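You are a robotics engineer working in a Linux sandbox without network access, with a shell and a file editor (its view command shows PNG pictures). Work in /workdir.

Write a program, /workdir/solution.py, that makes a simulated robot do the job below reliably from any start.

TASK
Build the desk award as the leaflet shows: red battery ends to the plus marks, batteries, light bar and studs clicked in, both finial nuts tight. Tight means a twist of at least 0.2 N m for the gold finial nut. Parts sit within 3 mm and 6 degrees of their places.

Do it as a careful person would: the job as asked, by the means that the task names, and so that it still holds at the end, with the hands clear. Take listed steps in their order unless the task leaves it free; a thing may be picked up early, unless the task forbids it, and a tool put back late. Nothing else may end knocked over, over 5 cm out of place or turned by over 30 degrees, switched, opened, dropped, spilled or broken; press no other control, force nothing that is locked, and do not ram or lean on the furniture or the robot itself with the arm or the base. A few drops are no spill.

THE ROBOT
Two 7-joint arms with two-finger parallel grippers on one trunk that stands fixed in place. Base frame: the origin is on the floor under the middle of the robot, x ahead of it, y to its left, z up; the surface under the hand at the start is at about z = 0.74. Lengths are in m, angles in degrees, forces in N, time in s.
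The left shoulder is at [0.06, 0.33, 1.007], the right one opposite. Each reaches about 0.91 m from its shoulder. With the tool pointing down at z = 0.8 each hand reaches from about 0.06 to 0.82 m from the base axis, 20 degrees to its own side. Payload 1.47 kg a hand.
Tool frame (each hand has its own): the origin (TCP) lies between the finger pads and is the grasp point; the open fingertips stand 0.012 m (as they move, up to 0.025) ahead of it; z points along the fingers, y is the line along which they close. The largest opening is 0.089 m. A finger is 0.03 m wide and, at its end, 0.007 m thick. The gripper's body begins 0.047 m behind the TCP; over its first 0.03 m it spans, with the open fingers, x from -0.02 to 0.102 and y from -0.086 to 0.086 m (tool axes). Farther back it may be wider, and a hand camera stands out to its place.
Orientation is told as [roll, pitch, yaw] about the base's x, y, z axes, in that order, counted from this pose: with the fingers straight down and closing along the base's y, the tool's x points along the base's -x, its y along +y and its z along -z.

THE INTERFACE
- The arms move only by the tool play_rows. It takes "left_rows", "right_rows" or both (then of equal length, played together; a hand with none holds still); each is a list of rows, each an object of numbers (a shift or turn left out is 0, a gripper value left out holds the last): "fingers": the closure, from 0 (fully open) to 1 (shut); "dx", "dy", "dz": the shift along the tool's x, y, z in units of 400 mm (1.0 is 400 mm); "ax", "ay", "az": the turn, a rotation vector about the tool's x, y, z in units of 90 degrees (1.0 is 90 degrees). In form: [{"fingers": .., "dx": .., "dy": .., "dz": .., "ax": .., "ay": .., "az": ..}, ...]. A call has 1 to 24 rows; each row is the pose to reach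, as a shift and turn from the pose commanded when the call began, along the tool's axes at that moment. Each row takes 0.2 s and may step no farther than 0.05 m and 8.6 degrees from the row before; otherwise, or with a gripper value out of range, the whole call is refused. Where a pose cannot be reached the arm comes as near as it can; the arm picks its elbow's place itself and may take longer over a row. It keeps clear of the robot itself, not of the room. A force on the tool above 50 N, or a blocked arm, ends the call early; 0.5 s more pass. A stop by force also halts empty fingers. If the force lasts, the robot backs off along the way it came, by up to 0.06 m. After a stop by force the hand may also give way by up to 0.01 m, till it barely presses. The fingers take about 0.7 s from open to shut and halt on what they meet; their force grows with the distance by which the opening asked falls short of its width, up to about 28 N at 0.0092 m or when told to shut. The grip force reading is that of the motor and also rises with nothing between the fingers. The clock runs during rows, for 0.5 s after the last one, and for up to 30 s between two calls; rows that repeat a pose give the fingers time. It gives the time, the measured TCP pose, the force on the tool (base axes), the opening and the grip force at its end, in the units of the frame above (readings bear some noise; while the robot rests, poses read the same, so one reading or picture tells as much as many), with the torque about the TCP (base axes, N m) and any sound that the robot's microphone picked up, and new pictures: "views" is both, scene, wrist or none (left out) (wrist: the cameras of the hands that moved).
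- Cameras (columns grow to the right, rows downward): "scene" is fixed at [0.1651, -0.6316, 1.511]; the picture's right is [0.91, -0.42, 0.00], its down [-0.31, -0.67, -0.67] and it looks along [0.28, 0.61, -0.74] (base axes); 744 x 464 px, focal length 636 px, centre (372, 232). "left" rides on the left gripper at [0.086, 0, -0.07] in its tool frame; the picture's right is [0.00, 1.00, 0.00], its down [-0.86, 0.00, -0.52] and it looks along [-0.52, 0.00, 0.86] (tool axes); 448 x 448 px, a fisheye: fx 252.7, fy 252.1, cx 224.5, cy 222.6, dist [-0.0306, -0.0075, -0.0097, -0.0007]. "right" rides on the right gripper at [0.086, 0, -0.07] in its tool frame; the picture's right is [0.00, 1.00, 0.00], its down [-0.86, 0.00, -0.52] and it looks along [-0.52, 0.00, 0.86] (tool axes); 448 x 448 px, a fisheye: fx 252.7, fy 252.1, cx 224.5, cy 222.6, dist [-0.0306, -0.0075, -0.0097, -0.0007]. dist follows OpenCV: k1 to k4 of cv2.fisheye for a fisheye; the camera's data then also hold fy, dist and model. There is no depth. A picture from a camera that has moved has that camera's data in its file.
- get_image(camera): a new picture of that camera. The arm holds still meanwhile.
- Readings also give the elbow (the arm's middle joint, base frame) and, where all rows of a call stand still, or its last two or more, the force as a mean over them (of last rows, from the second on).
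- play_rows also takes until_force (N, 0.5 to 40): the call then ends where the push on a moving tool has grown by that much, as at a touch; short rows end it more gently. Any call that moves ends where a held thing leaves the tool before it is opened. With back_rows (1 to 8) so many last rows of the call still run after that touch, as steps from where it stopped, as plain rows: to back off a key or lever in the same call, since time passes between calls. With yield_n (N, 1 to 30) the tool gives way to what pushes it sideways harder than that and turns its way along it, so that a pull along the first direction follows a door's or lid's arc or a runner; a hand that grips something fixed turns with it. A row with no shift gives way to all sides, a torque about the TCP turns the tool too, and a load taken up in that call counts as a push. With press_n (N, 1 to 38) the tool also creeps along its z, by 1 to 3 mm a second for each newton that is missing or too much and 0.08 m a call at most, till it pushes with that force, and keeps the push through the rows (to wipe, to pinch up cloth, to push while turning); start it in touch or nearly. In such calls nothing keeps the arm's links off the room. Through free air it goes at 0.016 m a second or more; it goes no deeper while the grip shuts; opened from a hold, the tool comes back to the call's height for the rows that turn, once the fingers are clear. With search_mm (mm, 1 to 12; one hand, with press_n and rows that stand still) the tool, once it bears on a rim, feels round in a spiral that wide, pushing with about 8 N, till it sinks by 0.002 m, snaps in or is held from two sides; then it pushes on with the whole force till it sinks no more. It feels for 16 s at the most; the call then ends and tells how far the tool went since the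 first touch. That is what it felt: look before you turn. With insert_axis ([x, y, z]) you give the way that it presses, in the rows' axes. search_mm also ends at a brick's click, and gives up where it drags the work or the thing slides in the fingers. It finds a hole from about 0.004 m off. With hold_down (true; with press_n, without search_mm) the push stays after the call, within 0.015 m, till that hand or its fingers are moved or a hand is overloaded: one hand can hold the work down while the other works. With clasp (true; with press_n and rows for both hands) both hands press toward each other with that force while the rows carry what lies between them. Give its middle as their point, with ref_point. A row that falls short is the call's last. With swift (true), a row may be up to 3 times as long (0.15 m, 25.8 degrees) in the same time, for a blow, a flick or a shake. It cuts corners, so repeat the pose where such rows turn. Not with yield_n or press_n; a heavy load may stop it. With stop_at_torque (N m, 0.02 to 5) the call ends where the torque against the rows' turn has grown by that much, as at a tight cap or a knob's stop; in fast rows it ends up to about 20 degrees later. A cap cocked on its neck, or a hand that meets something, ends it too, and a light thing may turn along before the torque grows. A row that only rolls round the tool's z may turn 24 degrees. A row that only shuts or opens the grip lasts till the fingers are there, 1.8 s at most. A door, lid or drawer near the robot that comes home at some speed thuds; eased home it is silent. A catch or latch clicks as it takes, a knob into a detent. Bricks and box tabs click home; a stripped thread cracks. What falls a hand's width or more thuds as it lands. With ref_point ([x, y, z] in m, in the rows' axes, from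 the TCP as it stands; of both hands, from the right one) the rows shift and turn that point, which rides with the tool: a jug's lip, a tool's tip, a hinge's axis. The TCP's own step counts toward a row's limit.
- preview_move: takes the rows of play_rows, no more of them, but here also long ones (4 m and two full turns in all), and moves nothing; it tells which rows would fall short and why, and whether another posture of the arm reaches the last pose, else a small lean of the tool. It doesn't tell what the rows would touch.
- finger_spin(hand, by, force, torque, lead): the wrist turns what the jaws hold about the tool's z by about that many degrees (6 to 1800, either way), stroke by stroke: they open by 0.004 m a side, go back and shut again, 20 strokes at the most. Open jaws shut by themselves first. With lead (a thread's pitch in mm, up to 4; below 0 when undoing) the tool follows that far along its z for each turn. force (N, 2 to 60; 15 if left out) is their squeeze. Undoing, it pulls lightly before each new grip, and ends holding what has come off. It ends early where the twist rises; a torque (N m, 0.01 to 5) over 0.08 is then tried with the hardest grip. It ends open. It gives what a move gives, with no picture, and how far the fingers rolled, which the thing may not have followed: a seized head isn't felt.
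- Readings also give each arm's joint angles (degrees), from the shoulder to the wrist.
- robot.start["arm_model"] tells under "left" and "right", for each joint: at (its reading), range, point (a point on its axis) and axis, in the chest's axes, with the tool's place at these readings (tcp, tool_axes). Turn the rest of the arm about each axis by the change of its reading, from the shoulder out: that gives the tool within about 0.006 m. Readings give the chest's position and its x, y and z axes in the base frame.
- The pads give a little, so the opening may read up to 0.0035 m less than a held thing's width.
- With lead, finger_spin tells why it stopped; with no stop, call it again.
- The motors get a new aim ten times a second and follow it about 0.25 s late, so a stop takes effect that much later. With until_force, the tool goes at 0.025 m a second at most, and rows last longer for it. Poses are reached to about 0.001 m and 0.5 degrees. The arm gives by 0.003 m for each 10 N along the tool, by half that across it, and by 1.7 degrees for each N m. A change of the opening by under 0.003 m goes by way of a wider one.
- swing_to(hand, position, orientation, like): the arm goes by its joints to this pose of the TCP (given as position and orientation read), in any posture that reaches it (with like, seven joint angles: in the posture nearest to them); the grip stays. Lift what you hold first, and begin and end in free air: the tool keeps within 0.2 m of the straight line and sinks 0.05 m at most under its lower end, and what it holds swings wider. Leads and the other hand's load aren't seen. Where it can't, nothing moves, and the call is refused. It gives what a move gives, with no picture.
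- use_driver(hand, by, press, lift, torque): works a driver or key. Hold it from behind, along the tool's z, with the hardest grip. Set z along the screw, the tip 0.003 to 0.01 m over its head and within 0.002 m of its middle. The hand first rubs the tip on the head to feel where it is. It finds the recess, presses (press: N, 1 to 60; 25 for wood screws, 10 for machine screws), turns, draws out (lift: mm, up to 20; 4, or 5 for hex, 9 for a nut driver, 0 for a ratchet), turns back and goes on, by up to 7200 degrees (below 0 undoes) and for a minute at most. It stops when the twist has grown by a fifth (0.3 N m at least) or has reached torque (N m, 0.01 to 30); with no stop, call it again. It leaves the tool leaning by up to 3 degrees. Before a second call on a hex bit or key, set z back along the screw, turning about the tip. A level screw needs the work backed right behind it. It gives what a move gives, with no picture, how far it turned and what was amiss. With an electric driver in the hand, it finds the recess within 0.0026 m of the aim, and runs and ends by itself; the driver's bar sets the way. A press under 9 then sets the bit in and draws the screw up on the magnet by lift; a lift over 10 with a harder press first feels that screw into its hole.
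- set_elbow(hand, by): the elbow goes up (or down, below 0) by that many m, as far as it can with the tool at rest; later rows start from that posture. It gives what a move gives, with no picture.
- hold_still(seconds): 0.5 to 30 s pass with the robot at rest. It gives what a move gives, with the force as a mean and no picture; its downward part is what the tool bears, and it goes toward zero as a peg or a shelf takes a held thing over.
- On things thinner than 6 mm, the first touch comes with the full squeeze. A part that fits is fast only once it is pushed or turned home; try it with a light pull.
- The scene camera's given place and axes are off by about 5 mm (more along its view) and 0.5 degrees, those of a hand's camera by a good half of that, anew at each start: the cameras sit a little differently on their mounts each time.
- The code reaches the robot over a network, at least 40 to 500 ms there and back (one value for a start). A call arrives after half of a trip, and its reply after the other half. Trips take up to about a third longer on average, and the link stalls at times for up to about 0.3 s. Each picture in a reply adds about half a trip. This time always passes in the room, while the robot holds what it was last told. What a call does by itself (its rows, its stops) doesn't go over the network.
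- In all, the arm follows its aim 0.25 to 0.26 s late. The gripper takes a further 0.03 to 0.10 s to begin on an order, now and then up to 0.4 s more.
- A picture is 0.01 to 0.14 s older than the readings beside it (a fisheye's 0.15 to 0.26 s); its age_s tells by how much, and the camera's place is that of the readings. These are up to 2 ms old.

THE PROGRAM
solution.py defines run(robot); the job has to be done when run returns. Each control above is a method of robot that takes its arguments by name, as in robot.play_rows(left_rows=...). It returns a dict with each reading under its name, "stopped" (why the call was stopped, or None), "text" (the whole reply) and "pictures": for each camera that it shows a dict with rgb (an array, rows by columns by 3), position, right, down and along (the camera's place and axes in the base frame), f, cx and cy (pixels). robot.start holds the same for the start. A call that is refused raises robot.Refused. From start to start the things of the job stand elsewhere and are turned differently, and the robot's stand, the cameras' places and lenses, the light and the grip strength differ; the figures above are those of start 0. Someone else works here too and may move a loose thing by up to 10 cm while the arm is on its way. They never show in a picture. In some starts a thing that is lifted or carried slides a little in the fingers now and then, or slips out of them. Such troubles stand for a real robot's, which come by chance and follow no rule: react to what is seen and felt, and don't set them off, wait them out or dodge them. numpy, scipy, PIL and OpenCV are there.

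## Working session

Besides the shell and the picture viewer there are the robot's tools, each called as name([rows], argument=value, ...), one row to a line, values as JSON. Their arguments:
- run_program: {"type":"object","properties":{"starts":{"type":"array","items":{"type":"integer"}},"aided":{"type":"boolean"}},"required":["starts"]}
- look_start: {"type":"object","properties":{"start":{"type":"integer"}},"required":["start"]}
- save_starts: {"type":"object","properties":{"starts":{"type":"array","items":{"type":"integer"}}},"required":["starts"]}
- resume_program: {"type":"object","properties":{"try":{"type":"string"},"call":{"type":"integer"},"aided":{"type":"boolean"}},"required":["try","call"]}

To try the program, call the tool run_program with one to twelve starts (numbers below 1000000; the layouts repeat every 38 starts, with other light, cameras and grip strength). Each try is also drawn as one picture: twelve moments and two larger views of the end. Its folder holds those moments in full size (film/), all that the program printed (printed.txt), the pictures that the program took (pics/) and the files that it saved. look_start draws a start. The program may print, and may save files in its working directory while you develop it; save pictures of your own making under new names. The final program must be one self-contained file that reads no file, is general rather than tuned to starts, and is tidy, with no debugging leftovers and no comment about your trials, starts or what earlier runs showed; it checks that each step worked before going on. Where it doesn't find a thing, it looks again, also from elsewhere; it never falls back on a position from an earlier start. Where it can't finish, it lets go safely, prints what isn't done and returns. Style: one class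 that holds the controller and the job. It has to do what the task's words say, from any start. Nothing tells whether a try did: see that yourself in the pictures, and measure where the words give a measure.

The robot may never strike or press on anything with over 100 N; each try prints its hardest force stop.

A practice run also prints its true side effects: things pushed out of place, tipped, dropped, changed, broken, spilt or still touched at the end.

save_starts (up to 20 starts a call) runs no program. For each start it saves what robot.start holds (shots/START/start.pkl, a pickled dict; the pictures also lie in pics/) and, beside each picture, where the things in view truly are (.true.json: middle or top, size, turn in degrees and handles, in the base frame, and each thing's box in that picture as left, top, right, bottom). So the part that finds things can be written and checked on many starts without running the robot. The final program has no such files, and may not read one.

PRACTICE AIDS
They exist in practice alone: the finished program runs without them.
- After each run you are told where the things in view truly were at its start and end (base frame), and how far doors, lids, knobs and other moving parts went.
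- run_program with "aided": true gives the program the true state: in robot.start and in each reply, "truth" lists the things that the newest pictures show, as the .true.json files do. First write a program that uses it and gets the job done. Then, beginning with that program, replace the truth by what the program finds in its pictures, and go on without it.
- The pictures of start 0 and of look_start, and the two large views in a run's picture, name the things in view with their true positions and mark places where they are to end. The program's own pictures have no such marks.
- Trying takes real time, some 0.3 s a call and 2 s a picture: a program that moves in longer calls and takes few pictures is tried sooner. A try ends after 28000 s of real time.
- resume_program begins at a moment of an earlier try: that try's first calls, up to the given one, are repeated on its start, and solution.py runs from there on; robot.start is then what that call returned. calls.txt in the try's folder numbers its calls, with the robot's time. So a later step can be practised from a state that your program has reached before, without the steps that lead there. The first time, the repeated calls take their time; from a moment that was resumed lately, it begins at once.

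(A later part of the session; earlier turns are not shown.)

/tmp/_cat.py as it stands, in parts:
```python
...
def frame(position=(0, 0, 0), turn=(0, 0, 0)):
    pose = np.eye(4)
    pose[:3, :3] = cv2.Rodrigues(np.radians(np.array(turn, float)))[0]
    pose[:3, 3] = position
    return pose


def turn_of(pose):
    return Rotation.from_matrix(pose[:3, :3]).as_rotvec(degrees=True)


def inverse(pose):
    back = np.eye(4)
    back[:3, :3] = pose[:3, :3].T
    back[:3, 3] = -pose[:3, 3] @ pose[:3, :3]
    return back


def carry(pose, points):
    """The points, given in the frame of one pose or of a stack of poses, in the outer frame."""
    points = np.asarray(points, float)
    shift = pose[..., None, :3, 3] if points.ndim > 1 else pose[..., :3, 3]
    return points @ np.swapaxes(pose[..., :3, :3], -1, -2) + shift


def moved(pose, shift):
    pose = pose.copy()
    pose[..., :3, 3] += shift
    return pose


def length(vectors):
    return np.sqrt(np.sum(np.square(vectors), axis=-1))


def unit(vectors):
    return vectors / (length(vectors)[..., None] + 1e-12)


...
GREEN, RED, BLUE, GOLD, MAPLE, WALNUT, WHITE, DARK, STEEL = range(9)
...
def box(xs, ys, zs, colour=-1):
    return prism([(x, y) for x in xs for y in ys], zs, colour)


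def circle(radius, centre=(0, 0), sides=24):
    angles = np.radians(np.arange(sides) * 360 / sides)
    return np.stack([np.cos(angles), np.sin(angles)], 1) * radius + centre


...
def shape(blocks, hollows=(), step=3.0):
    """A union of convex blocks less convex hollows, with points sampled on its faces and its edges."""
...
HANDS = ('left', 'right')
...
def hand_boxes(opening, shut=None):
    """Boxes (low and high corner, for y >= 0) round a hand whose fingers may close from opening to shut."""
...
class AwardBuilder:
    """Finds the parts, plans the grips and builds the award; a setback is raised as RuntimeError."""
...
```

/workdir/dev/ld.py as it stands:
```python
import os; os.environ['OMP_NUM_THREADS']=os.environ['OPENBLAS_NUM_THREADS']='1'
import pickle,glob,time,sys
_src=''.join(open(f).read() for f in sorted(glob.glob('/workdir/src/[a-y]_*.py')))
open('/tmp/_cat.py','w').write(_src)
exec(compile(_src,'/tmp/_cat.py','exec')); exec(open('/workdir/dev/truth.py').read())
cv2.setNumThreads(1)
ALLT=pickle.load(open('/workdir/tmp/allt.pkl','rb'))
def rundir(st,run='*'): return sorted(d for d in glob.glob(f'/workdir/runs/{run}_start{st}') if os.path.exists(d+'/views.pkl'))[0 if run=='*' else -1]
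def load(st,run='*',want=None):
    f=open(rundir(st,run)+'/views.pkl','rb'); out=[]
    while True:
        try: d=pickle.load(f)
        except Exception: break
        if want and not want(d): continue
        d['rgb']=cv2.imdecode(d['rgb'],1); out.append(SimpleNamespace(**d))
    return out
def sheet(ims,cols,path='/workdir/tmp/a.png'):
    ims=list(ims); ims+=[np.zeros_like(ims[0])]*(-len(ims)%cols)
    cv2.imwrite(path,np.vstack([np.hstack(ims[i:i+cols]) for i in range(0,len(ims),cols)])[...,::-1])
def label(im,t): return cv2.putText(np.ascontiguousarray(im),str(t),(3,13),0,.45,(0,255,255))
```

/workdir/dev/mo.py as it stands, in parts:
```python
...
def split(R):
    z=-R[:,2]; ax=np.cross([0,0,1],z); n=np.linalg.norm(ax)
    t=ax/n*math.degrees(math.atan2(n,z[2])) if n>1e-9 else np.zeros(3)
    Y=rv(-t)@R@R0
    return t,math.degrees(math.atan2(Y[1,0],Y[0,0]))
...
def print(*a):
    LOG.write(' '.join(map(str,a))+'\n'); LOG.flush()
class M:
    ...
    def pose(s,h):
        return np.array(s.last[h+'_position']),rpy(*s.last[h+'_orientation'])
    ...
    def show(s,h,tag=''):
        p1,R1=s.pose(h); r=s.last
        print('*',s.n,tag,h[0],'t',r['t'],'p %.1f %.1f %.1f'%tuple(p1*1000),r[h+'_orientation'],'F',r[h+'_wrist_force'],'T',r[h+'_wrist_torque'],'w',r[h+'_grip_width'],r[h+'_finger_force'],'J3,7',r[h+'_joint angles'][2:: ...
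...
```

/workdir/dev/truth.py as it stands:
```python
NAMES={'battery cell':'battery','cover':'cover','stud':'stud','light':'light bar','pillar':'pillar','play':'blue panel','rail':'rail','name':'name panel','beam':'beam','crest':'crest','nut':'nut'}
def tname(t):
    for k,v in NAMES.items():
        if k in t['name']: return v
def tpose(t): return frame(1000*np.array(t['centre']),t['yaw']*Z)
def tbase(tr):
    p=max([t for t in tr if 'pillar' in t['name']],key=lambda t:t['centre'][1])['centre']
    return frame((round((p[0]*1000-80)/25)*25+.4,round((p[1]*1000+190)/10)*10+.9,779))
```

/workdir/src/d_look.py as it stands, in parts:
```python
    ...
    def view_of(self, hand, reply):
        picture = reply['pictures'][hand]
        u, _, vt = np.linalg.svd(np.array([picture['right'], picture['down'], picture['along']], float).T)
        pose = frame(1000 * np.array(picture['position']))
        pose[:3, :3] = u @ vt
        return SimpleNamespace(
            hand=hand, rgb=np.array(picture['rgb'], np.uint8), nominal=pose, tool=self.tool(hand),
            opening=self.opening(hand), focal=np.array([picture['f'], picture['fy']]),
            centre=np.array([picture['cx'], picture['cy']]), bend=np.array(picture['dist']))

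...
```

run_program(starts=[65,66,67,68,69,70,71,72,73,74,75], aided=true)

```text
start 65: the program ran to its end; ended at 153 s after 52 calls; force stops 0; side effects: none; picture: runs/012_start65/film.png
truly, at the start (base frame, m): maple battery cover middle [0.27, 0.23, 0.76], turned -90.0 degrees; grooved maple pillar middle [0.505, -0.21, 0.809], turned -90.0 degrees; grooved maple pillar middle [0.505, -0.28, 0.809], turned 90.0 degrees; blue play panel middle [0.499, 0.23, 0.784], turned -90.0 degrees; walnut middle rail middle [0.355, 0.29, 0.755], turned 74.0 degrees; gold name panel middle [0.574, 0.191, 0.759], turned -54.0 degrees; walnut top beam middle [0.303, -0.02, 0.756], turned -90.0 degrees; gold star crest middle [0.45, -0.35, 0.78], turned -90.0 degrees; green battery cell middle [0.216, -0.071, 0.756], turned 95.0 degrees; green battery cell middle [0.41, -0.176, 0.756], turned 80.0 degrees; green battery cell middle [0.227, -0.31, 0.756], turned -138.0 degrees; blue star stud middle [0.518, -0.37, 0.754], turned 91.0 degrees; blue star stud middle [0.335, -0.154, 0.754], turned 98.0 degrees; blue star stud middle [0.233, -0.399, 0.75], turned -88.0 degrees; gold finial nut middle [0.403, -0.355, 0.763], turned -121.0 degrees; gold finial nut middle [0.431, -0.245, 0.763], turned 0.0 degrees
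truly, at the end (base frame, m): maple battery cover middle [0.27, 0.23, 0.76], turned -90.0 degrees; grooved maple pillar middle [0.505, -0.21, 0.809], turned -90.0 degrees; grooved maple pillar middle [0.505, -0.28, 0.809], turned 90.0 degrees; blue play panel middle [0.499, 0.23, 0.784], turned -90.0 degrees; walnut middle rail middle [0.355, 0.29, 0.755], turned 74.0 degrees; gold name panel middle [0.574, 0.191, 0.759], turned -54.0 degrees; walnut top beam middle [0.303, -0.02, 0.756], turned -90.0 degrees; gold star crest middle [0.45, -0.35, 0.78], turned -90.0 degrees; green battery cell middle [0.216, -0.071, 0.756], turned 95.0 degrees; green battery cell middle [0.41, -0.176, 0.756], turned 80.0 degrees; green battery cell middle [0.227, -0.31, 0.756], turned -138.0 degrees; blue star stud middle [0.518, -0.37, 0.754], turned 91.0 degrees; blue star stud middle [0.335, -0.154, 0.754], turned 98.0 degrees; blue star stud middle [0.233, -0.399, 0.75], turned -88.0 degrees; gold finial nut middle [0.403, -0.355, 0.763], turned -121.0 degrees; gold finial nut middle [0.431, -0.245, 0.763], turned 0.0 degrees

start 66: the program ran to its end; ended at 146 s after 50 calls; force stops 0; side effects: none; picture: runs/012_start66/film.png
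truly, at the start (base frame, m): maple battery cover middle [0.314, 0.422, 0.757], turned 106.0 degrees; grooved maple pillar middle [0.555, -0.11, 0.809], turned -90.0 degrees; grooved maple pillar middle [0.555, -0.18, 0.809], turned 90.0 degrees; blue play panel middle [0.549, 0.33, 0.784], turned -90.0 degrees; walnut middle rail middle [0.435, 0.385, 0.755], turned 89.0 degrees; gold name panel middle [0.635, 0.238, 0.759], turned 93.0 degrees; walnut top beam middle [0.353, 0.08, 0.756], turned -90.0 degrees; gold star crest middle [0.5, -0.25, 0.78], turned -90.0 degrees; green battery cell middle [0.47, -0.382, 0.747], turned 63.0 degrees; green battery cell middle [0.563, 0.03, 0.756], turned -99.0 degrees; green battery cell middle [0.418, -0.201, 0.756], turned 60.0 degrees; blue star stud middle [0.255, -0.157, 0.752], turned 90.0 degrees; blue star stud middle [0.311, -0.283, 0.754], turned -143.0 degrees; blue star stud middle [0.497, -0.121, 0.754], turned 76.0 degrees; gold finial nut middle [0.538, -0.305, 0.758], turned -59.0 degrees; gold finial nut middle [0.299, -0.02, 0.763], turned 67.0 degrees
truly, at the end (base frame, m): maple battery cover middle [0.314, 0.422, 0.757], turned 106.0 degrees; grooved maple pillar middle [0.555, -0.11, 0.809], turned -90.0 degrees; grooved maple pillar middle [0.555, -0.18, 0.809], turned 90.0 degrees; blue play panel middle [0.549, 0.33, 0.784], turned -90.0 degrees; walnut middle rail middle [0.435, 0.385, 0.755], turned 89.0 degrees; gold name panel middle [0.635, 0.238, 0.759], turned 93.0 degrees; walnut top beam middle [0.353, 0.08, 0.756], turned -90.0 degrees; gold star crest middle [0.5, -0.25, 0.78], turned -90.0 degrees; green battery cell middle [0.47, -0.382, 0.747], turned 63.0 degrees; green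 battery cell middle [0.563, 0.03, 0.756], turned -99.0 degrees; green battery cell middle [0.418, -0.201, 0.756], turned 60.0 degrees; blue star stud middle [0.255, -0.157, 0.752], turned 90.0 degrees; blue star stud middle [0.311, -0.283, 0.754], turned -143.0 degrees; blue star stud middle [0.497, -0.121, 0.754], turned 76.0 degrees; gold finial nut middle [0.538, -0.305, 0.758], turned -59.0 degrees; gold finial nut middle [0.299, -0.02, 0.763], turned 67.0 degrees

start 67: the program ran to its end; ended at 147 s after 51 calls; force stops 0; side effects: none; picture: runs/012_start67/film.png
truly, at the start (base frame, m): maple battery cover middle [0.291, 0.382, 0.76], turned -102.0 degrees; grooved maple pillar middle [0.555, -0.06, 0.809], turned -90.0 degrees; grooved maple pillar middle [0.555, -0.13, 0.809], turned 90.0 degrees; blue play panel middle [0.549, 0.38, 0.784], turned -90.0 degrees; walnut middle rail middle [0.473, 0.459, 0.755], turned -133.0 degrees; gold name panel middle [0.381, 0.427, 0.759], turned -96.0 degrees; walnut top beam middle [0.353, 0.13, 0.756], turned -90.0 degrees; gold star crest middle [0.5, -0.2, 0.78], turned -90.0 degrees; green battery cell middle [0.404, -0.218, 0.756], turned 130.0 degrees; green battery cell middle [0.56, -0.205, 0.756], turned -58.0 degrees; green battery cell middle [0.273, -0.206, 0.756], turned -52.0 degrees; blue star stud middle [0.598, -0.314, 0.745], turned 24.0 degrees; blue star stud middle [0.259, 0.002, 0.751], turned 120.0 degrees; blue star stud middle [0.44, -0.037, 0.754], turned -71.0 degrees; gold finial nut middle [0.306, -0.134, 0.763], turned 171.0 degrees; gold finial nut middle [0.381, -0.112, 0.763], turned 125.0 degrees
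truly, at the end (base frame, m): maple battery cover middle [0.291, 0.382, 0.76], turned -102.0 degrees; grooved maple pillar middle [0.555, -0.06, 0.809], turned -90.0 degrees; grooved maple pillar middle [0.555, -0.13, 0.809], turned 90.0 degrees; blue play panel middle [0.549, 0.38, 0.784], turned -90.0 degrees; walnut middle rail middle [0.473, 0.459, 0.755], turned -133.0 degrees; gold name panel middle [0.381, 0.427, 0.759], turned -96.0 degrees; walnut top beam middle [0.353, 0.13, 0.756], turned -90.0 degrees; gold star crest middle [0.5, -0.2, 0.78], turned -90.0 degrees; green battery cell middle [0.404, -0.218, 0.756], turned 130.0 degrees; green battery cell middle [0.56, -0.205, 0.756], turned -58.0 degrees; green battery cell middle [0.273, -0.206, 0.756], turned -52.0 degrees; blue star stud middle [0.598, -0.314, 0.745], turned 24.0 degrees; blue star stud middle [0.44, -0.037, 0.754], turned -71.0 degrees; gold finial nut middle [0.306, -0.134, 0.763], turned 171.0 degrees; gold finial nut middle [0.381, -0.112, 0.763], turned 125.0 degrees; white light bar middle [0.315, 0.169, 0.757], turned -92.0 degrees

start 68: the program ran to its end; ended at 160 s after 50 calls; force stops 0; side effects: none; picture: runs/012_start68/film.png
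truly, at the start (base frame, m): maple battery cover middle [0.356, 0.327, 0.757], turned -94.0 degrees; grooved maple pillar middle [0.505, -0.21, 0.809], turned -90.0 degrees; grooved maple pillar middle [0.505, -0.28, 0.809], turned 90.0 degrees; blue play panel middle [0.499, 0.23, 0.784], turned -90.0 degrees; walnut middle rail middle [0.578, 0.283, 0.755], turned -148.0 degrees; gold name panel middle [0.281, 0.325, 0.759], turned -77.0 degrees; walnut top beam middle [0.303, -0.02, 0.756], turned -90.0 degrees; gold star crest middle [0.45, -0.35, 0.78], turned -90.0 degrees; green battery cell middle [0.39, -0.367, 0.756], turned -52.0 degrees; green battery cell middle [0.302, -0.172, 0.756], turned 100.0 degrees; green battery cell middle [0.37, -0.438, 0.747], turned -1.0 degrees; blue star stud middle [0.424, -0.233, 0.754], turned -98.0 degrees; blue star stud middle [0.512, -0.4, 0.752], turned -157.0 degrees; blue star stud middle [0.244, -0.114, 0.754], turned 43.0 degrees; gold finial nut middle [0.246, -0.357, 0.763], turned 108.0 degrees; gold finial nut middle [0.253, -0.213, 0.763], turned -61.0 degrees
truly, at the end (base frame, m): maple battery cover middle [0.356, 0.327, 0.757], turned -94.0 degrees; grooved maple pillar middle [0.505, -0.21, 0.809], turned -90.0 degrees; grooved maple pillar middle [0.505, -0.28, 0.809], turned 90.0 degrees; blue play panel middle [0.499, 0.23, 0.784], turned -90.0 degrees; walnut middle rail middle [0.578, 0.283, 0.755], turned -148.0 degrees; gold name panel middle [0.281, 0.325, 0.759], turned -77.0 degrees; walnut top beam middle [0.303, -0.02, 0.756], turned -90.0 degrees; gold star crest middle [0.45, -0.35, 0.78], turned -90.0 degrees; green battery cell middle [0.39, -0.367, 0.756], turned -52.0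 degrees; green battery cell middle [0.302, -0.172, 0.756], turned 100.0 degrees; green battery cell middle [0.453, -0.405, 0.747], turned 0.0 degrees; blue star stud middle [0.424, -0.233, 0.754], turned -98.0 degrees; blue star stud middle [0.512, -0.4, 0.752], turned -157.0 degrees; blue star stud middle [0.244, -0.114, 0.754], turned 43.0 degrees; gold finial nut middle [0.246, -0.357, 0.763], turned 108.0 degrees; gold finial nut middle [0.253, -0.213, 0.763], turned -61.0 degrees

start 69: the program ran to its end; ended at 167 s after 54 calls; force stops 0; side effects: none; picture: runs/012_start69/film.png
truly, at the start (base frame, m): maple battery cover middle [0.27, 0.28, 0.76], turned -90.0 degrees; grooved maple pillar middle [0.505, -0.16, 0.809], turned -90.0 degrees; grooved maple pillar middle [0.505, -0.23, 0.809], turned 90.0 degrees; blue play panel middle [0.499, 0.28, 0.784], turned -90.0 degrees; walnut middle rail middle [0.334, 0.345, 0.755], turned -100.0 degrees; gold name panel middle [0.557, 0.339, 0.759], turned -77.0 degrees; walnut top beam middle [0.303, 0.03, 0.756], turned -90.0 degrees; gold star crest middle [0.45, -0.3, 0.78], turned -90.0 degrees; green battery cell middle [0.376, -0.219, 0.756], turned -48.0 degrees; green battery cell middle [0.514, -0.301, 0.756], turned -100.0 degrees; green battery cell middle [0.357, -0.316, 0.756], turned -105.0 degrees; blue star stud middle [0.357, -0.131, 0.754], turned 23.0 degrees; blue star stud middle [0.318, -0.218, 0.754], turned -18.0 degrees; blue star stud middle [0.534, -0.37, 0.745], turned 134.0 degrees; gold finial nut middle [0.238, -0.377, 0.754], turned 28.0 degrees; gold finial nut middle [0.247, 0.0, 0.763], turned 27.0 degrees
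truly, at the end (base frame, m): maple battery cover middle [0.27, 0.28, 0.76], turned -90.0 degrees; grooved maple pillar middle [0.505, -0.16, 0.809], turned -90.0 degrees; grooved maple pillar middle [0.505, -0.23, 0.809], turned 90.0 degrees; blue play panel middle [0.499, 0.28, 0.784], turned -90.0 degrees; walnut middle rail middle [0.334, 0.345, 0.755], turned -100.0 degrees; gold name panel middle [0.557, 0.339, 0.759], turned -77.0 degrees; walnut top beam middle [0.303, 0.03, 0.756], turned -90.0 degrees; gold star crest middle [0.45, -0.3, 0.78], turned -90.0 degrees; green battery cell middle [0.376, -0.219, 0.756], turned -48.0 degrees; green battery cell middle [0.514, -0.301, 0.756], turned -100.0 degrees; green battery cell middle [0.357, -0.316, 0.756], turned -105.0 degrees; blue star stud middle [0.357, -0.131, 0.754], turned 23.0 degrees; blue star stud middle [0.318, -0.218, 0.754], turned -18.0 degrees; blue star stud middle [0.534, -0.37, 0.745], turned 134.0 degrees; gold finial nut middle [0.238, -0.377, 0.754], turned 28.0 degrees; gold finial nut middle [0.247, 0.0, 0.763], turned 27.0 degrees

start 70: the program ran to its end; ended at 148 s after 47 calls; force stops 0; side effects: none; picture: runs/012_start70/film.png
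truly, at the start (base frame, m): maple battery cover middle [0.378, 0.222, 0.76], turned 86.0 degrees; grooved maple pillar middle [0.655, -0.16, 0.809], turned -90.0 degrees; grooved maple pillar middle [0.655, -0.23, 0.809], turned 90.0 degrees; blue play panel middle [0.649, 0.28, 0.784], turned -90.0 degrees; walnut middle rail middle [0.515, 0.28, 0.755], turned -90.0 degrees; gold name panel middle [0.556, 0.19, 0.759], turned -177.0 degrees; walnut top beam middle [0.453, 0.03, 0.756], turned -90.0 degrees; gold star crest middle [0.6, -0.3, 0.78], turned -90.0 degrees; green battery cell middle [0.497, -0.324, 0.756], turned 121.0 degrees; green battery cell middle [0.587, -0.154, 0.756], turned -60.0 degrees; green battery cell middle [0.595, -0.224, 0.756], turned 175.0 degrees; blue star stud middle [0.421, -0.299, 0.754], turned -6.0 degrees; blue star stud middle [0.406, -0.397, 0.745], turned 82.0 degrees; blue star stud middle [0.422, -0.252, 0.754], turned 2.0 degrees; gold finial nut middle [0.52, -0.4, 0.754], turned 153.0 degrees; gold finial nut middle [0.352, -0.273, 0.758], turned -102.0 degrees
truly, at the end (base frame, m): maple battery cover middle [0.378, 0.222, 0.76], turned 86.0 degrees; grooved maple pillar middle [0.655, -0.16, 0.809], turned -90.0 degrees; grooved maple pillar middle [0.655, -0.23, 0.809], turned 90.0 degrees; blue play panel middle [0.649, 0.28, 0.784], turned -90.0 degrees; walnut middle rail middle [0.515, 0.28, 0.755], turned -90.0 degrees; gold name panel middle [0.556, 0.19, 0.759], turned -177.0 degrees; walnut top beam middle [0.453, 0.03, 0.756], turned -90.0 degrees; gold star crest middle [0.6, -0.3, 0.78], turned -90.0 degrees; green battery cell middle [0.497, -0.324, 0.756], turned 121.0 degrees; green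 battery cell middle [0.587, -0.154, 0.756], turned -60.0 degrees; green battery cell middle [0.595, -0.224, 0.756], turned 175.0 degrees; blue star stud middle [0.421, -0.299, 0.754], turned -6.0 degrees; blue star stud middle [0.406, -0.397, 0.745], turned 82.0 degrees; blue star stud middle [0.422, -0.252, 0.754], turned 2.0 degrees; gold finial nut middle [0.52, -0.4, 0.754], turned 153.0 degrees; gold finial nut middle [0.352, -0.273, 0.758], turned -102.0 degrees

start 71: the program ran to its end; ended at 162 s after 51 calls; force stops 0; side effects: none; picture: runs/012_start71/film.png
truly, at the start (base frame, m): maple battery cover middle [0.42, 0.318, 0.76], turned 117.0 degrees; grooved maple pillar middle [0.655, -0.16, 0.809], turned -90.0 degrees; grooved maple pillar middle [0.655, -0.23, 0.809], turned 90.0 degrees; blue play panel middle [0.649, 0.28, 0.784], turned -90.0 degrees; walnut middle rail middle [0.538, 0.34, 0.755], turned -85.0 degrees; gold name panel middle [0.58, 0.28, 0.759], turned -90.0 degrees; walnut top beam middle [0.453, 0.03, 0.756], turned -90.0 degrees; gold star crest middle [0.6, -0.3, 0.78], turned -90.0 degrees; green battery cell middle [0.456, -0.163, 0.756], turned 1.0 degrees; green battery cell middle [0.505, -0.388, 0.747], turned -45.0 degrees; green battery cell middle [0.404, -0.313, 0.756], turned -130.0 degrees; blue star stud middle [0.358, -0.169, 0.751], turned -74.0 degrees; blue star stud middle [0.512, -0.332, 0.754], turned -165.0 degrees; blue star stud middle [0.441, -0.216, 0.754], turned -4.0 degrees; gold finial nut middle [0.651, -0.279, 0.763], turned 9.0 degrees; gold finial nut middle [0.534, -0.169, 0.763], turned -45.0 degrees
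truly, at the end (base frame, m): maple battery cover middle [0.42, 0.318, 0.76], turned 117.0 degrees; grooved maple pillar middle [0.655, -0.16, 0.809], turned -90.0 degrees; grooved maple pillar middle [0.655, -0.23, 0.809], turned 90.0 degrees; blue play panel middle [0.649, 0.28, 0.784], turned -90.0 degrees; walnut middle rail middle [0.538, 0.34, 0.755], turned -85.0 degrees; gold name panel middle [0.58, 0.28, 0.759], turned -90.0 degrees; walnut top beam middle [0.453, 0.03, 0.756], turned -90.0 degrees; gold star crest middle [0.6, -0.3, 0.78], turned -90.0 degrees; green battery cell middle [0.456, -0.163, 0.756], turned 1.0 degrees; green battery cell middle [0.505, -0.388, 0.747], turned -45.0 degrees; green battery cell middle [0.404, -0.313, 0.756], turned -130.0 degrees; blue star stud middle [0.358, -0.169, 0.751], turned -74.0 degrees; blue star stud middle [0.512, -0.332, 0.754], turned -165.0 degrees; blue star stud middle [0.441, -0.216, 0.754], turned -4.0 degrees; gold finial nut middle [0.651, -0.279, 0.763], turned 9.0 degrees; gold finial nut middle [0.534, -0.169, 0.763], turned -45.0 degrees

start 72: the program ran to its end; ended at 148 s after 48 calls; force stops 0; side effects: none; picture: runs/012_start72/film.png
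truly, at the start (base frame, m): maple battery cover middle [0.27, 0.33, 0.76], turned -90.0 degrees; grooved maple pillar middle [0.505, -0.11, 0.809], turned -90.0 degrees; grooved maple pillar middle [0.505, -0.18, 0.809], turned 90.0 degrees; blue play panel middle [0.499, 0.33, 0.784], turned -90.0 degrees; walnut middle rail middle [0.367, 0.416, 0.755], turned 110.0 degrees; gold name panel middle [0.585, 0.189, 0.759], turned 17.0 degrees; walnut top beam middle [0.303, 0.08, 0.756], turned -90.0 degrees; gold star crest middle [0.45, -0.25, 0.78], turned -90.0 degrees; green battery cell middle [0.407, -0.347, 0.747], turned -10.0 degrees; green battery cell middle [0.542, -0.333, 0.747], turned 170.0 degrees; green battery cell middle [0.359, -0.328, 0.747], turned 152.0 degrees; blue star stud middle [0.203, -0.176, 0.745], turned 146.0 degrees; blue star stud middle [0.247, -0.032, 0.754], turned -16.0 degrees; blue star stud middle [0.27, -0.116, 0.754], turned -111.0 degrees; gold finial nut middle [0.28, -0.254, 0.763], turned -89.0 degrees; gold finial nut middle [0.404, -0.157, 0.763], turned 138.0 degrees
truly, at the end (base frame, m): maple battery cover middle [0.27, 0.33, 0.76], turned -90.0 degrees; grooved maple pillar middle [0.505, -0.11, 0.809], turned -90.0 degrees; grooved maple pillar middle [0.505, -0.18, 0.809], turned 90.0 degrees; blue play panel middle [0.499, 0.33, 0.784], turned -90.0 degrees; walnut middle rail middle [0.367, 0.416, 0.755], turned 110.0 degrees; gold name panel middle [0.585, 0.189, 0.759], turned 17.0 degrees; walnut top beam middle [0.303, 0.08, 0.756], turned -90.0 degrees; gold star crest middle [0.45, -0.25, 0.78], turned -90.0 degrees; green battery cell middle [0.407, -0.347, 0.747], turned -10.0 degrees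; green battery cell middle [0.542, -0.333, 0.747], turned 170.0 degrees; green battery cell middle [0.359, -0.328, 0.747], turned 152.0 degrees; blue star stud middle [0.203, -0.176, 0.745], turned 146.0 degrees; blue star stud middle [0.247, -0.032, 0.754], turned -16.0 degrees; blue star stud middle [0.27, -0.116, 0.754], turned -111.0 degrees; gold finial nut middle [0.28, -0.254, 0.763], turned -89.0 degrees; gold finial nut middle [0.404, -0.157, 0.763], turned 138.0 degrees

start 73: the program ran to its end; ended at 178 s after 52 calls; force stops 0; side effects: none; picture: runs/012_start73/film.png
truly, at the start (base frame, m): maple battery cover middle [0.27, 0.33, 0.76], turned -90.0 degrees; grooved maple pillar middle [0.505, -0.11, 0.809], turned -90.0 degrees; grooved maple pillar middle [0.505, -0.18, 0.809], turned 90.0 degrees; blue play panel middle [0.499, 0.33, 0.784], turned -90.0 degrees; walnut middle rail middle [0.573, 0.259, 0.755], turned 97.0 degrees; gold name panel middle [0.4, 0.393, 0.759], turned 94.0 degrees; walnut top beam middle [0.277, 0.02, 0.756], turned -130.0 degrees; gold star crest middle [0.45, -0.25, 0.78], turned -90.0 degrees; green battery cell middle [0.212, 0.188, 0.755], turned 170.0 degrees; green battery cell middle [0.486, -0.358, 0.747], turned -102.0 degrees; green battery cell middle [0.391, -0.245, 0.756], turned -91.0 degrees; blue star stud middle [0.491, -0.258, 0.754], turned 72.0 degrees; blue star stud middle [0.198, -0.098, 0.745], turned -112.0 degrees; blue star stud middle [0.337, -0.366, 0.745], turned 176.0 degrees; gold finial nut middle [0.229, -0.222, 0.763], turned 101.0 degrees; gold finial nut middle [0.289, -0.217, 0.763], turned -15.0 degrees
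truly, at the end (base frame, m): maple battery cover middle [0.27, 0.33, 0.76], turned -90.0 degrees; grooved maple pillar middle [0.505, -0.11, 0.809], turned -90.0 degrees; grooved maple pillar middle [0.505, -0.18, 0.809], turned 90.0 degrees; blue play panel middle [0.499, 0.33, 0.784], turned -90.0 degrees; walnut middle rail middle [0.573, 0.259, 0.755], turned 97.0 degrees; gold name panel middle [0.4, 0.393, 0.759], turned 94.0 degrees; walnut top beam middle [0.277, 0.02, 0.756], turned -130.0 degrees; gold star crest middle [0.45, -0.25, 0.78], turned -90.0 degrees; green battery cell middle [0.212, 0.188, 0.755], turned 170.0 degrees; green battery cell middle [0.486, -0.358, 0.747], turned -102.0 degrees; green battery cell middle [0.391, -0.245, 0.756], turned -91.0 degrees; blue star stud middle [0.491, -0.258, 0.754], turned 72.0 degrees; blue star stud middle [0.337, -0.366, 0.745], turned 176.0 degrees; gold finial nut middle [0.289, -0.217, 0.763], turned -15.0 degrees; white light bar middle [0.516, 0.172, 0.757], turned -81.0 degrees; walnut award plinth middle [0.425, 0.08, 0.833], turned -90.0 degrees

start 74: the program ran to its end; ended at 159 s after 47 calls; force stops 0; side effects: none; picture: runs/012_start74/film.png
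truly, at the start (base frame, m): maple battery cover middle [0.327, 0.327, 0.76], turned 87.0 degrees; grooved maple pillar middle [0.605, -0.11, 0.809], turned -90.0 degrees; grooved maple pillar middle [0.605, -0.18, 0.809], turned 90.0 degrees; blue play panel middle [0.599, 0.33, 0.784], turned -90.0 degrees; walnut middle rail middle [0.685, 0.254, 0.755], turned 17.0 degrees; gold name panel middle [0.446, 0.398, 0.759], turned -21.0 degrees; walnut top beam middle [0.42, 0.131, 0.756], turned -88.0 degrees; gold star crest middle [0.55, -0.25, 0.78], turned -90.0 degrees; green battery cell middle [0.485, -0.075, 0.756], turned -41.0 degrees; green battery cell middle [0.548, -0.389, 0.747], turned -93.0 degrees; green battery cell middle [0.357, 0.156, 0.756], turned 66.0 degrees; blue star stud middle [0.35, -0.042, 0.754], turned 108.0 degrees; blue star stud middle [0.428, -0.296, 0.751], turned -70.0 degrees; blue star stud middle [0.507, -0.25, 0.754], turned 88.0 degrees; gold finial nut middle [0.321, 0.031, 0.763], turned -8.0 degrees; gold finial nut middle [0.413, -0.348, 0.754], turned 136.0 degrees
truly, at the end (base frame, m): maple battery cover middle [0.327, 0.327, 0.76], turned 87.0 degrees; grooved maple pillar middle [0.605, -0.11, 0.809], turned -90.0 degrees; grooved maple pillar middle [0.605, -0.18, 0.809], turned 90.0 degrees; blue play panel middle [0.599, 0.33, 0.784], turned -90.0 degrees; walnut middle rail middle [0.685, 0.254, 0.755], turned 17.0 degrees; gold name panel middle [0.446, 0.398, 0.759], turned -21.0 degrees; walnut top beam middle [0.42, 0.131, 0.756], turned -88.0 degrees; gold star crest middle [0.55, -0.25, 0.78], turned -90.0 degrees; green battery cell middle [0.485, -0.075, 0.756], turned -41.0 degrees; green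 battery cell middle [0.548, -0.389, 0.747], turned -93.0 degrees; green battery cell middle [0.357, 0.156, 0.756], turned 66.0 degrees; blue star stud middle [0.35, -0.042, 0.754], turned 108.0 degrees; blue star stud middle [0.428, -0.296, 0.751], turned -70.0 degrees; blue star stud middle [0.507, -0.25, 0.754], turned 88.0 degrees; gold finial nut middle [0.321, 0.031, 0.763], turned -8.0 degrees; gold finial nut middle [0.413, -0.348, 0.754], turned 136.0 degrees

start 75: the program ran to its end; ended at 156 s after 52 calls; force stops 0; side effects: none; picture: runs/012_start75/film.png
truly, at the start (base frame, m): maple battery cover middle [0.27, 0.33, 0.76], turned -90.0 degrees; grooved maple pillar middle [0.505, -0.11, 0.809], turned -90.0 degrees; grooved maple pillar middle [0.505, -0.18, 0.809], turned 90.0 degrees; blue play panel middle [0.499, 0.33, 0.784], turned -90.0 degrees; walnut middle rail middle [0.35, 0.382, 0.755], turned -100.0 degrees; gold name panel middle [0.41, 0.367, 0.759], turned 80.0 degrees; walnut top beam middle [0.303, 0.08, 0.756], turned -90.0 degrees; gold star crest middle [0.45, -0.25, 0.78], turned -90.0 degrees; green battery cell middle [0.413, -0.136, 0.756], turned 155.0 degrees; green battery cell middle [0.315, -0.062, 0.756], turned -7.0 degrees; green battery cell middle [0.282, -0.266, 0.756], turned 157.0 degrees; blue star stud middle [0.209, -0.269, 0.751], turned -54.0 degrees; blue star stud middle [0.509, -0.068, 0.754], turned -107.0 degrees; blue star stud middle [0.238, -0.012, 0.754], turned -61.0 degrees; gold finial nut middle [0.594, 0.184, 0.763], turned -155.0 degrees; gold finial nut middle [0.202, -0.221, 0.758], turned 29.0 degrees
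truly, at the end (base frame, m): maple battery cover middle [0.27, 0.33, 0.76], turned -90.0 degrees; grooved maple pillar middle [0.505, -0.11, 0.809], turned -90.0 degrees; grooved maple pillar middle [0.505, -0.18, 0.809], turned 90.0 degrees; blue play panel middle [0.499, 0.33, 0.784], turned -90.0 degrees; walnut middle rail middle [0.35, 0.382, 0.755], turned -100.0 degrees; gold name panel middle [0.41, 0.367, 0.759], turned 80.0 degrees; walnut top beam middle [0.303, 0.08, 0.756], turned -90.0 degrees; gold star crest middle [0.45, -0.25, 0.78], turned -90.0 degrees; green battery cell middle [0.413, -0.136, 0.756], turned 155.0 degrees; green battery cell middle [0.315, -0.062, 0.756], turned -7.0 degrees; green battery cell middle [0.282, -0.266, 0.756], turned 157.0 degrees; blue star stud middle [0.209, -0.269, 0.751], turned -54.0 degrees; blue star stud middle [0.509, -0.068, 0.754], turned -107.0 degrees; blue star stud middle [0.238, -0.012, 0.754], turned -61.0 degrees; gold finial nut middle [0.594, 0.184, 0.763], turned -155.0 degrees; gold finial nut middle [0.202, -0.221, 0.758], turned 29.0 degrees
```

```bash
cd /workdir
grep -h -v '^end' runs/01[0-2]_*/log.txt | cut -c1-170 | head -20; cat > /tmp/v.py <<'E'
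exec(open('/workdir/dev/ld.py').read())
v=load(56)
print(len(v),[ (x.tag,x.hand[0]) for x in v][8:22])
print(v[3].truth[0].keys(), v[3].truth[0])
ims=[]
for st in (40,43,47,50,53,57,62,66):
    v=load(st,want=lambda d:d['tag']=='survey' and d['number'] in (3,))
    ims.append(label(v[0].rgb[:280],st))
sheet(ims,4)
E
timeout 100 python /tmp/v.py
```

```text
   >> 24 play_rows  {'left hand out of reach, approached as far as the arm can': "row 1 (row 1: the arm would meet the robot's body; short by 0.01 m and 0.0 degrees)"}
FAIL left battery [191.3, -326.5, 765.6] (-167.0, array([0., 0., 0.])) [65.9, 43.7, 13.0, 79.8, -10.6, 57.5, -86.0] the left arm falls short
no plan rail [510.0, 201.0, 755.5]
   >> 22 play_rows  {'left hand out of reach, approached as far as the arm can': 'row 9 (row 9: the arm would meet the other arm; short by 0.02 m and 4.0 degrees)'}
FAIL left stud [199.0, -218.0, 766.6] (-1.8482818961023892e-14, array([0., 0., 0.])) [68.7, 18.5, 11.4, 115.5, -4.7, 46.6, 86.6] the left arm falls short
no plan battery [554.0, -270.0, 756.0]
38 [('base', 'r'), ('base', 'r'), ('base', 'r'), ('base', 'l'), ('base', 'l'), ('base', 'l'), ('close 11', 'l'), ('close 11', 'l'), ('close 5', 'l'), ('close 5', 'l'), ('close 0', 'l'), ('close 0', 'l'), ('close 4', 'l'), ('close 4', 'l')]
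dict_keys(['name', 'centre', 'size', 'yaw', 'tilt', 'foot_top_z']) {'name': 'maple battery cover', 'centre': [0.27, 0.23, 0.76], 'size': [0.216, 0.056, 0.023], 'yaw': -90.0, 'tilt': 0, 'foot_top_z': [0.749, 0.772]}
```

View /workdir/tmp/a.png

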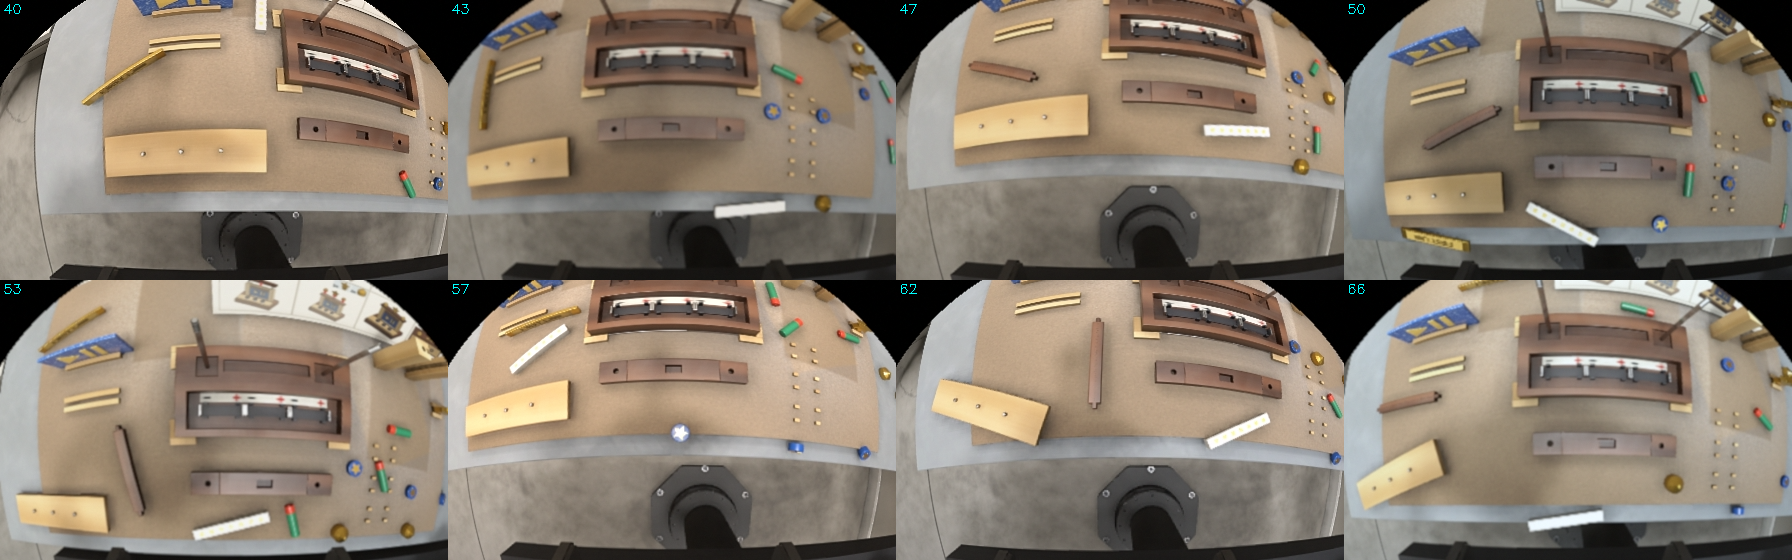

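```bash
cd /workdir && cat > src/a_pict.py <<'E'


# ---------------------------------------------------------------- pictures

def project(view, points):
    """The pixels at which a fisheye picture shows the points."""
    local = carry(inverse(view.pose), points)
    off_axis = np.hypot(local[..., 0], local[..., 1]) + 1e-9
    angle = np.minimum(np.arctan2(off_axis, local[..., 2]), 1.3)
    bent = angle * np.polyval([*view.bend[::-1], 1], angle * angle)
    return view.centre + view.focal * local[..., :2] * (bent / off_axis)[..., None]


def sight_lines(view, pixels):
    flat = (pixels - view.centre) / view.focal
    angle = bent = length(flat)
    for _ in range(5):
        angle = bent / np.polyval([*view.bend[::-1], 1], angle * angle)
    return np.column_stack([unit(flat) * np.sin(angle)[:, None], np.cos(angle)]) @ view.pose[:3, :3].T


def in_picture(view, pixels):
    return (length(pixels - view.centre) < 240) & (pixels.min(-1) > 3) & (pixels.max(-1) < len(view.rgb) - 4)


def sample(picture, pixels):
    flat = np.clip(pixels.reshape(-1, 2), 0, len(picture) - 1.001)
    (x, y), (u, v) = flat.astype(int).T, (flat % 1).T[..., None]
    values = (picture[y, x] * (1 - u) + picture[y, x + 1] * u) * (1 - v) + (picture[y + 1, x] * (1 - u) + picture[y + 1, x + 1] * u) * v
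    return values.reshape(*pixels.shape[:-1], -1)


def hidden(things, points, eye):
    """Which of the points lie behind one of the things, seen from the eye."""
    def passage(block):
        near, far = (ends @ block.planes[:, :3].T + block.planes[:, 3] for ends in (starts, end))
        cut = near / (near - far + 1e-9)
        return np.where(near > far, cut, 0).max(1).clip(0), np.where(near < far, cut, 1).min(1).clip(None, 1)

    behind, lines = np.zeros(len(points), bool), unit(points - eye)
    for thing in things:
        middle = carry(thing.pose, thing.solid.bounds.mean(0)) - eye
        close = middle @ middle - np.maximum(lines @ middle, 0) ** 2 < np.sum(np.diff(thing.solid.bounds, axis=0) ** 2) / 4
        close = np.flatnonzero(close & ~behind)
        if len(close):
            starts, end = carry(inverse(thing.pose), points[close]), carry(inverse(thing.pose), eye)
            hollows = [passage(hollow) for hollow in thing.solid.hollows]
            for enter, leave in map(passage, thing.solid.blocks):
                air = sum((np.minimum(leave, until) - np.maximum(enter, since)).clip(0) for since, until in hollows)
                behind[close] |= leave - enter - air > 0.002
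    return behind


@functools.lru_cache(128)
def hand_solid(opening):
    """The parts of a hand that its own camera can see."""
    blocks = [box(*(corners * (1, side, 1)).T, DARK) for corners in hand_boxes(opening)[:7] for side in (1, -1)]
    return SimpleNamespace(blocks=blocks, hollows=[], bounds=np.array([(-40, -95, -150), (40, 95, 25)]))


def own_hand(view):
    return SimpleNamespace(pose=view.tool, solid=hand_solid(round(view.opening)))


def visible_edges(view, thing, others):
    """The numbers of the points on the edges of a thing that a picture should show."""
    solid, eye = thing.solid, view.pose[:3, 3]
    facing = np.einsum('nkj,nj->nk', solid.sides, carry(inverse(thing.pose), eye) - solid.edge) > 0
    points = carry(thing.pose, solid.edge + 0.4 * solid.outward)
    shown = np.flatnonzero((~solid.rounded | (facing[:, 0] != facing[:, 1])) & in_picture(view, project(view, points)))
    return shown[~hidden([own_hand(view), thing, *others], points[shown], eye)]


def edge_matches(view, thing, shown, reach):
    """For each edge point: where it is, how it moves across its edge in the picture, the miss there and its weight."""
    points = carry(thing.pose, thing.solid.edge[shown])
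    pixels = project(view, points)
    slopes = np.stack([project(view, points + 0.1 * axis) - pixels for axis in (X, Y, Z)], -1) / 0.1
    along = unit(np.einsum('nij,nj->ni', slopes, thing.solid.tangent[shown] @ thing.pose[:3, :3].T))
    across = along[:, ::-1] * (-1, 1)
    offsets = np.arange(-reach - 1, reach + 1.1, 0.5)
    strip = pixels[:, None] + offsets[:, None] * across[:, None]
    profile = sum(sample(view.smooth, strip + side * along[:, None]) for side in (-0.8, 0.8)) / 2
    strength, offsets = length(profile[:, 2:] - profile[:, :-2]), offsets[2:-2]
    peaks = strength[:, 1:-1] * (strength[:, 1:-1] >= np.maximum(strength[:, :-2], strength[:, 2:]))
    merit = np.sqrt(peaks) * np.exp(-(offsets / reach) ** 2)
    best, rows = merit.argmax(1), np.arange(len(points))
    before, top, after = (strength[rows, best + k] for k in range(3))
    miss = offsets[best] + 0.5 * np.clip(0.5 * (before - after) / (before - 2 * top + after - 1e-6), -1, 1)
    weight = np.clip((peaks[rows, best] - 3) / 12, 0, 1)
    return points, np.einsum('ni,nij->nj', across, slopes), miss, weight


def robust_step(rows, miss, weight, scale, stiffness, pull):
    """Least squares that heeds outliers little, drawn by a prior of this stiffness toward the pull."""
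    step = np.zeros(rows.shape[1])
    for spread in (3, 2, 1.5, 1, 1):
        trust = weight / (1 + ((miss - rows @ step) / (scale * spread)) ** 2) ** 2 / scale ** 2
        step = np.linalg.solve((rows.T * trust) @ rows + stiffness, (rows.T * trust) @ miss + stiffness @ pull)
    return step
E
cat > src/e_see.py <<'E'

    # ------------------------------------------------------------ measuring

    def aim(self, views):
        for view in views:
            view.pose = view.nominal @ frame(*self.mount[view.hand].reshape(2, 3))

    def scenery(self, left_out=None):
        return [thing for thing in [self.base] + self.placed + self.loose if thing is not left_out]

    def fit_edges(self, thing, views, spread, reaches=(4, 3, 2, 1.5, 1.5), axes=np.eye(3), mounts=False):
        """Moves a thing till its edges lie on those in the pictures, and returns the share of them that do.

        The spread tells how far it is likely to be off along and about the axes; with mounts, the cameras' seats are fitted too.
        """
        prior, others = thing.pose.copy(), self.scenery(thing)
        stiffness = np.diag(np.array([*spread, *[3, 3, 3, 0.4, 0.4, 0.4] * 2] if mounts else spread, float) ** -2)
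        for number, reach in enumerate(reaches):
            if number % 2 == 0:
                shown = [visible_edges(view, thing, others) for view in views]
            rows, misses, weights = [], [], []
            for view, edges in zip(views, shown):
                if len(edges) > 4:
                    points, slope, miss, weight = edge_matches(view, thing, edges, reach)
                    levers = [np.hstack([slope @ turn, np.radians(np.cross(points - pivot, slope)) @ turn])
                              for turn, pivot in ((axes, thing.pose[:3, 3]), (view.pose[:3, :3], view.pose[:3, 3]))]
                    rows.append(np.hstack([levers[0]] + [-levers[1] * (hand == view.hand) for hand in HANDS if mounts]))
                    misses.append(miss)
                    weights.append(weight)
            if not rows:
                return 0.0
            rows, misses, weights = np.vstack(rows), np.hstack(misses), np.hstack(weights)
            pull = [(prior - thing.pose)[:3, 3] @ axes, turn_of(prior @ inverse(thing.pose)) @ axes]
            pull += [-self.mount[hand] for hand in HANDS if mounts]
            step = robust_step(rows, misses, weights / 8, 0.2 + reach / 4, stiffness, np.hstack(pull))
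            thing.pose = moved(frame(thing.pose[:3, 3], axes @ step[3:6]) @ moved(thing.pose, -thing.pose[:3, 3]), axes @ step[:3])
            if mounts:
                self.mount = {hand: self.mount[hand] + change for hand, change in zip(HANDS, step[6:].reshape(2, 6))}
                self.aim(views)
        return float(np.mean(weights * (np.abs(misses - rows @ step) < 0.9)))
E
cat >> dev/ld.py <<'E'
def prep(b,views):
    for v in views: v.smooth=cv2.GaussianBlur(v.rgb.astype(np.float32),(0,0),0.6)
    b.aim(views); return views
_B=None
def builder():
    global _B
    if _B is None: _B=AwardBuilder(SimpleNamespace(start={}))
    _B.loose,_B.placed=[],[]; _B.mount={h:np.zeros(6) for h in HANDS}; return _B
def crop(v,centre,half,zoom,things=(),others=(),b=None,gain=1.):
    c=np.clip(project(v,centre),half,447-half).round().astype(int)-half
    im=cv2.resize(np.clip(v.rgb[c[1]:c[1]+2*half,c[0]:c[0]+2*half]*gain,0,255).astype(np.uint8),None,fx=zoom,fy=zoom,interpolation=cv2.INTER_CUBIC)
    for t in things:
        s=visible_edges(v,t,[o for o in others if o is not t])
        for p in (project(v,carry(t.pose,t.solid.edge[s]))-c+.5)*zoom-.5: cv2.circle(im,tuple((p*4).round().astype(int)),4,(255,0,255),-1,shift=2)
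    return im
E
cat > dev/t_cal.py <<'E'
exec(open('/workdir/dev/ld.py').read())
out={}
for st in range(38,76):
    b=builder(); V=prep(b,load(st,want=lambda d:d['tag'] in('survey','base')) if st!=69 else load(st,'012',want=lambda d:d['tag'] in('survey','base')))
    t0=time.time(); tb=tbase(ALLT[st%38]); b.base.pose=moved(tb,np.random.randn(3)*(2,2,0))
    b.fit_edges(b.base,V,(10,10,.1,.01,.01,1),(7,6,5,4,3,2,2,1.5,1.5),mounts=True)
    q=b.fit_edges(b.base,V,(10,10,.1,.01,.01,1),(1.5,),mounts=True)
    out[st]=(b.base.pose,b.mount)
    if st<50: print(st,'%.1fs q%.2f'%(time.time()-t0,q),(b.base.pose-tb)[:3,3].round(2),turn_of(b.base.pose)[2].round(2),*[b.mount[h].round(1) for h in HANDS])
D=np.array([[*(out[s][0]-tbase(ALLT[s%38]))[:3,3],turn_of(out[s][0])[2]] for s in out]); print(D.mean(0).round(2),D.std(0).round(2),np.abs(D-D.mean(0)).max(0).round(2))
M=np.array([out[s][1][h] for s in out for h in HANDS]); print(M.mean(0).round(2),M.std(0).round(2))
pickle.dump(out,open('/workdir/tmp/cal.pkl','wb'))
E
ls src; timeout 500 python dev/t_cal.py
```

```text
a_geom.py
a_pict.py
b_motion.py
c_plan.py
d_look.py
e_see.py
38 0.7s q0.80 [-0.91 -1.48 -0.04] -0.01 [-0.7  0.5  5.4 -0.1  0.  -0. ] [ 0.3  1.5 -1.  -0.1  0.  -0.2]
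39 0.6s q0.82 [-0.67 -1.87 -0.06] 0.01 [ 3.8 -1.  -5.7 -0.3 -0.3 -0.1] [ 0.7  1.4 -2.5  0.1  0.1  0.1]
40 0.9s q0.82 [-1.25 -1.07 -0.03] 0.08 [ 0.8  0.3  5.5 -0.3  0.1  0.2] [ 1.6  2.3 -2.  -0.2  0.2  0.3]
41 0.9s q0.82 [ 0.15 -0.57 -0.01] -0.05 [ 3.5 -1.6 -5.2 -0.1  0.2  0. ] [ 4.5 -2.1  4.3 -0.5  0.1  0.2]
42 0.9s q0.79 [-0.1  -0.6  -0.01] -0.03 [-1.3  0.  -0.1 -0.1  0.   0. ] [-0.2  0.4  0.4 -0.2  0.1 -0.1]
43 0.9s q0.76 [-0.31 -0.95 -0.08] 0.02 [ 1.5  2.1 -3.7  0.2 -0.1  0.3] [ 3.4  1.5 -5.6  0.   0.3  0. ]
44 0.9s q0.80 [-0.02 -0.75 -0.06] -0.07 [ 0.9  3.4 -6.3 -0.3 -0.1  0. ] [-1.   2.4 -3.  -0.   0.1  0.3]
45 0.7s q0.80 [ 0.05 -1.28  0.03] 0.06 [ 2.3  1.4  3.3  0.2 -0.   0. ] [ 2.   2.3  5.   0.1 -0.3 -0.1]
46 0.8s q0.82 [-0.95 -0.75 -0.  ] -0.1 [ 0.6  0.5 10.   0.   0.   0.2] [-1.7 -0.1 -2.5 -0.2  0.1  0. ]
47 0.8s q0.79 [-0.6  -1.18 -0.04] 0.03 [ 2.   0.7 -3.6 -0.3 -0.  -0.1] [ 2.4  1.8 -0.3  0.2 -0.1 -0. ]
48 0.8s q0.86 [-0.79 -1.21 -0.05] 0.03 [ 2.   0.   1.9 -0.2  0.1  0.1] [-2.   1.3 -8.2 -0.2 -0.  -0. ]
49 0.8s q0.79 [-1.45 -0.82 -0.06] -0.01 [-0.6  0.1  2.3 -0.   0.2  0.4] [ 2.9  1.9 -6.8  0.3  0.2  0.3]
[-0.38 -0.89 -0.02  0.01] [0.51 0.51 0.03 0.05] [1.07 1.1  0.06 0.1 ]
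[ 0.43  0.73 -0.24 -0.1   0.07  0.06] [1.96 1.78 3.96 0.18 0.17 0.18]
```

```bash
cd /workdir && sed -i 's/\*\[3, 3, 3, 0.4, 0.4, 0.4\] \* 2/*[2, 2, 4, 0.2, 0.2, 0.2] * 2/' src/e_see.py && sed -i 's/+\.4,round/,round/; s/\*10+\.9,779/*10,779/' dev/truth.py && sed -i "s/centre=np.array(\[picture\['cx'\], picture\['cy'\]\])/centre=np.array([picture['cx'], picture['cy']]) - 0.5/" src/d_look.py && python - <<'E'
s=open('/workdir/dev/ld.py').read()
s=s.replace("d['rgb']=cv2.imdecode(d['rgb'],1);","d['rgb']=cv2.imdecode(d['rgb'],1); d['centre']=d['centre']-(0.5 if int(rundir(st,run).split('/')[-1][:3])<=12 else 0);")
s=s.replace("[0 if run=='*' else -1]","[-1]").replace("def load(st,run='*',want=None):","def load(st,run='01[0-2]',want=None):\n    if run=='01[0-2]' and st in (38,39,41): run='009'")
open('/workdir/dev/ld.py','w').write(s)
E
timeout 500 python dev/t_cal.py | tail -2
```

```text
[ 0.01 -0.01 -0.02  0.  ] [0.51 0.52 0.03 0.05] [1.07 1.11 0.07 0.1 ]
[ 0.4   0.71 -0.24  0.01 -0.05  0.05] [1.93 1.77 3.97 0.17 0.16 0.18]
```

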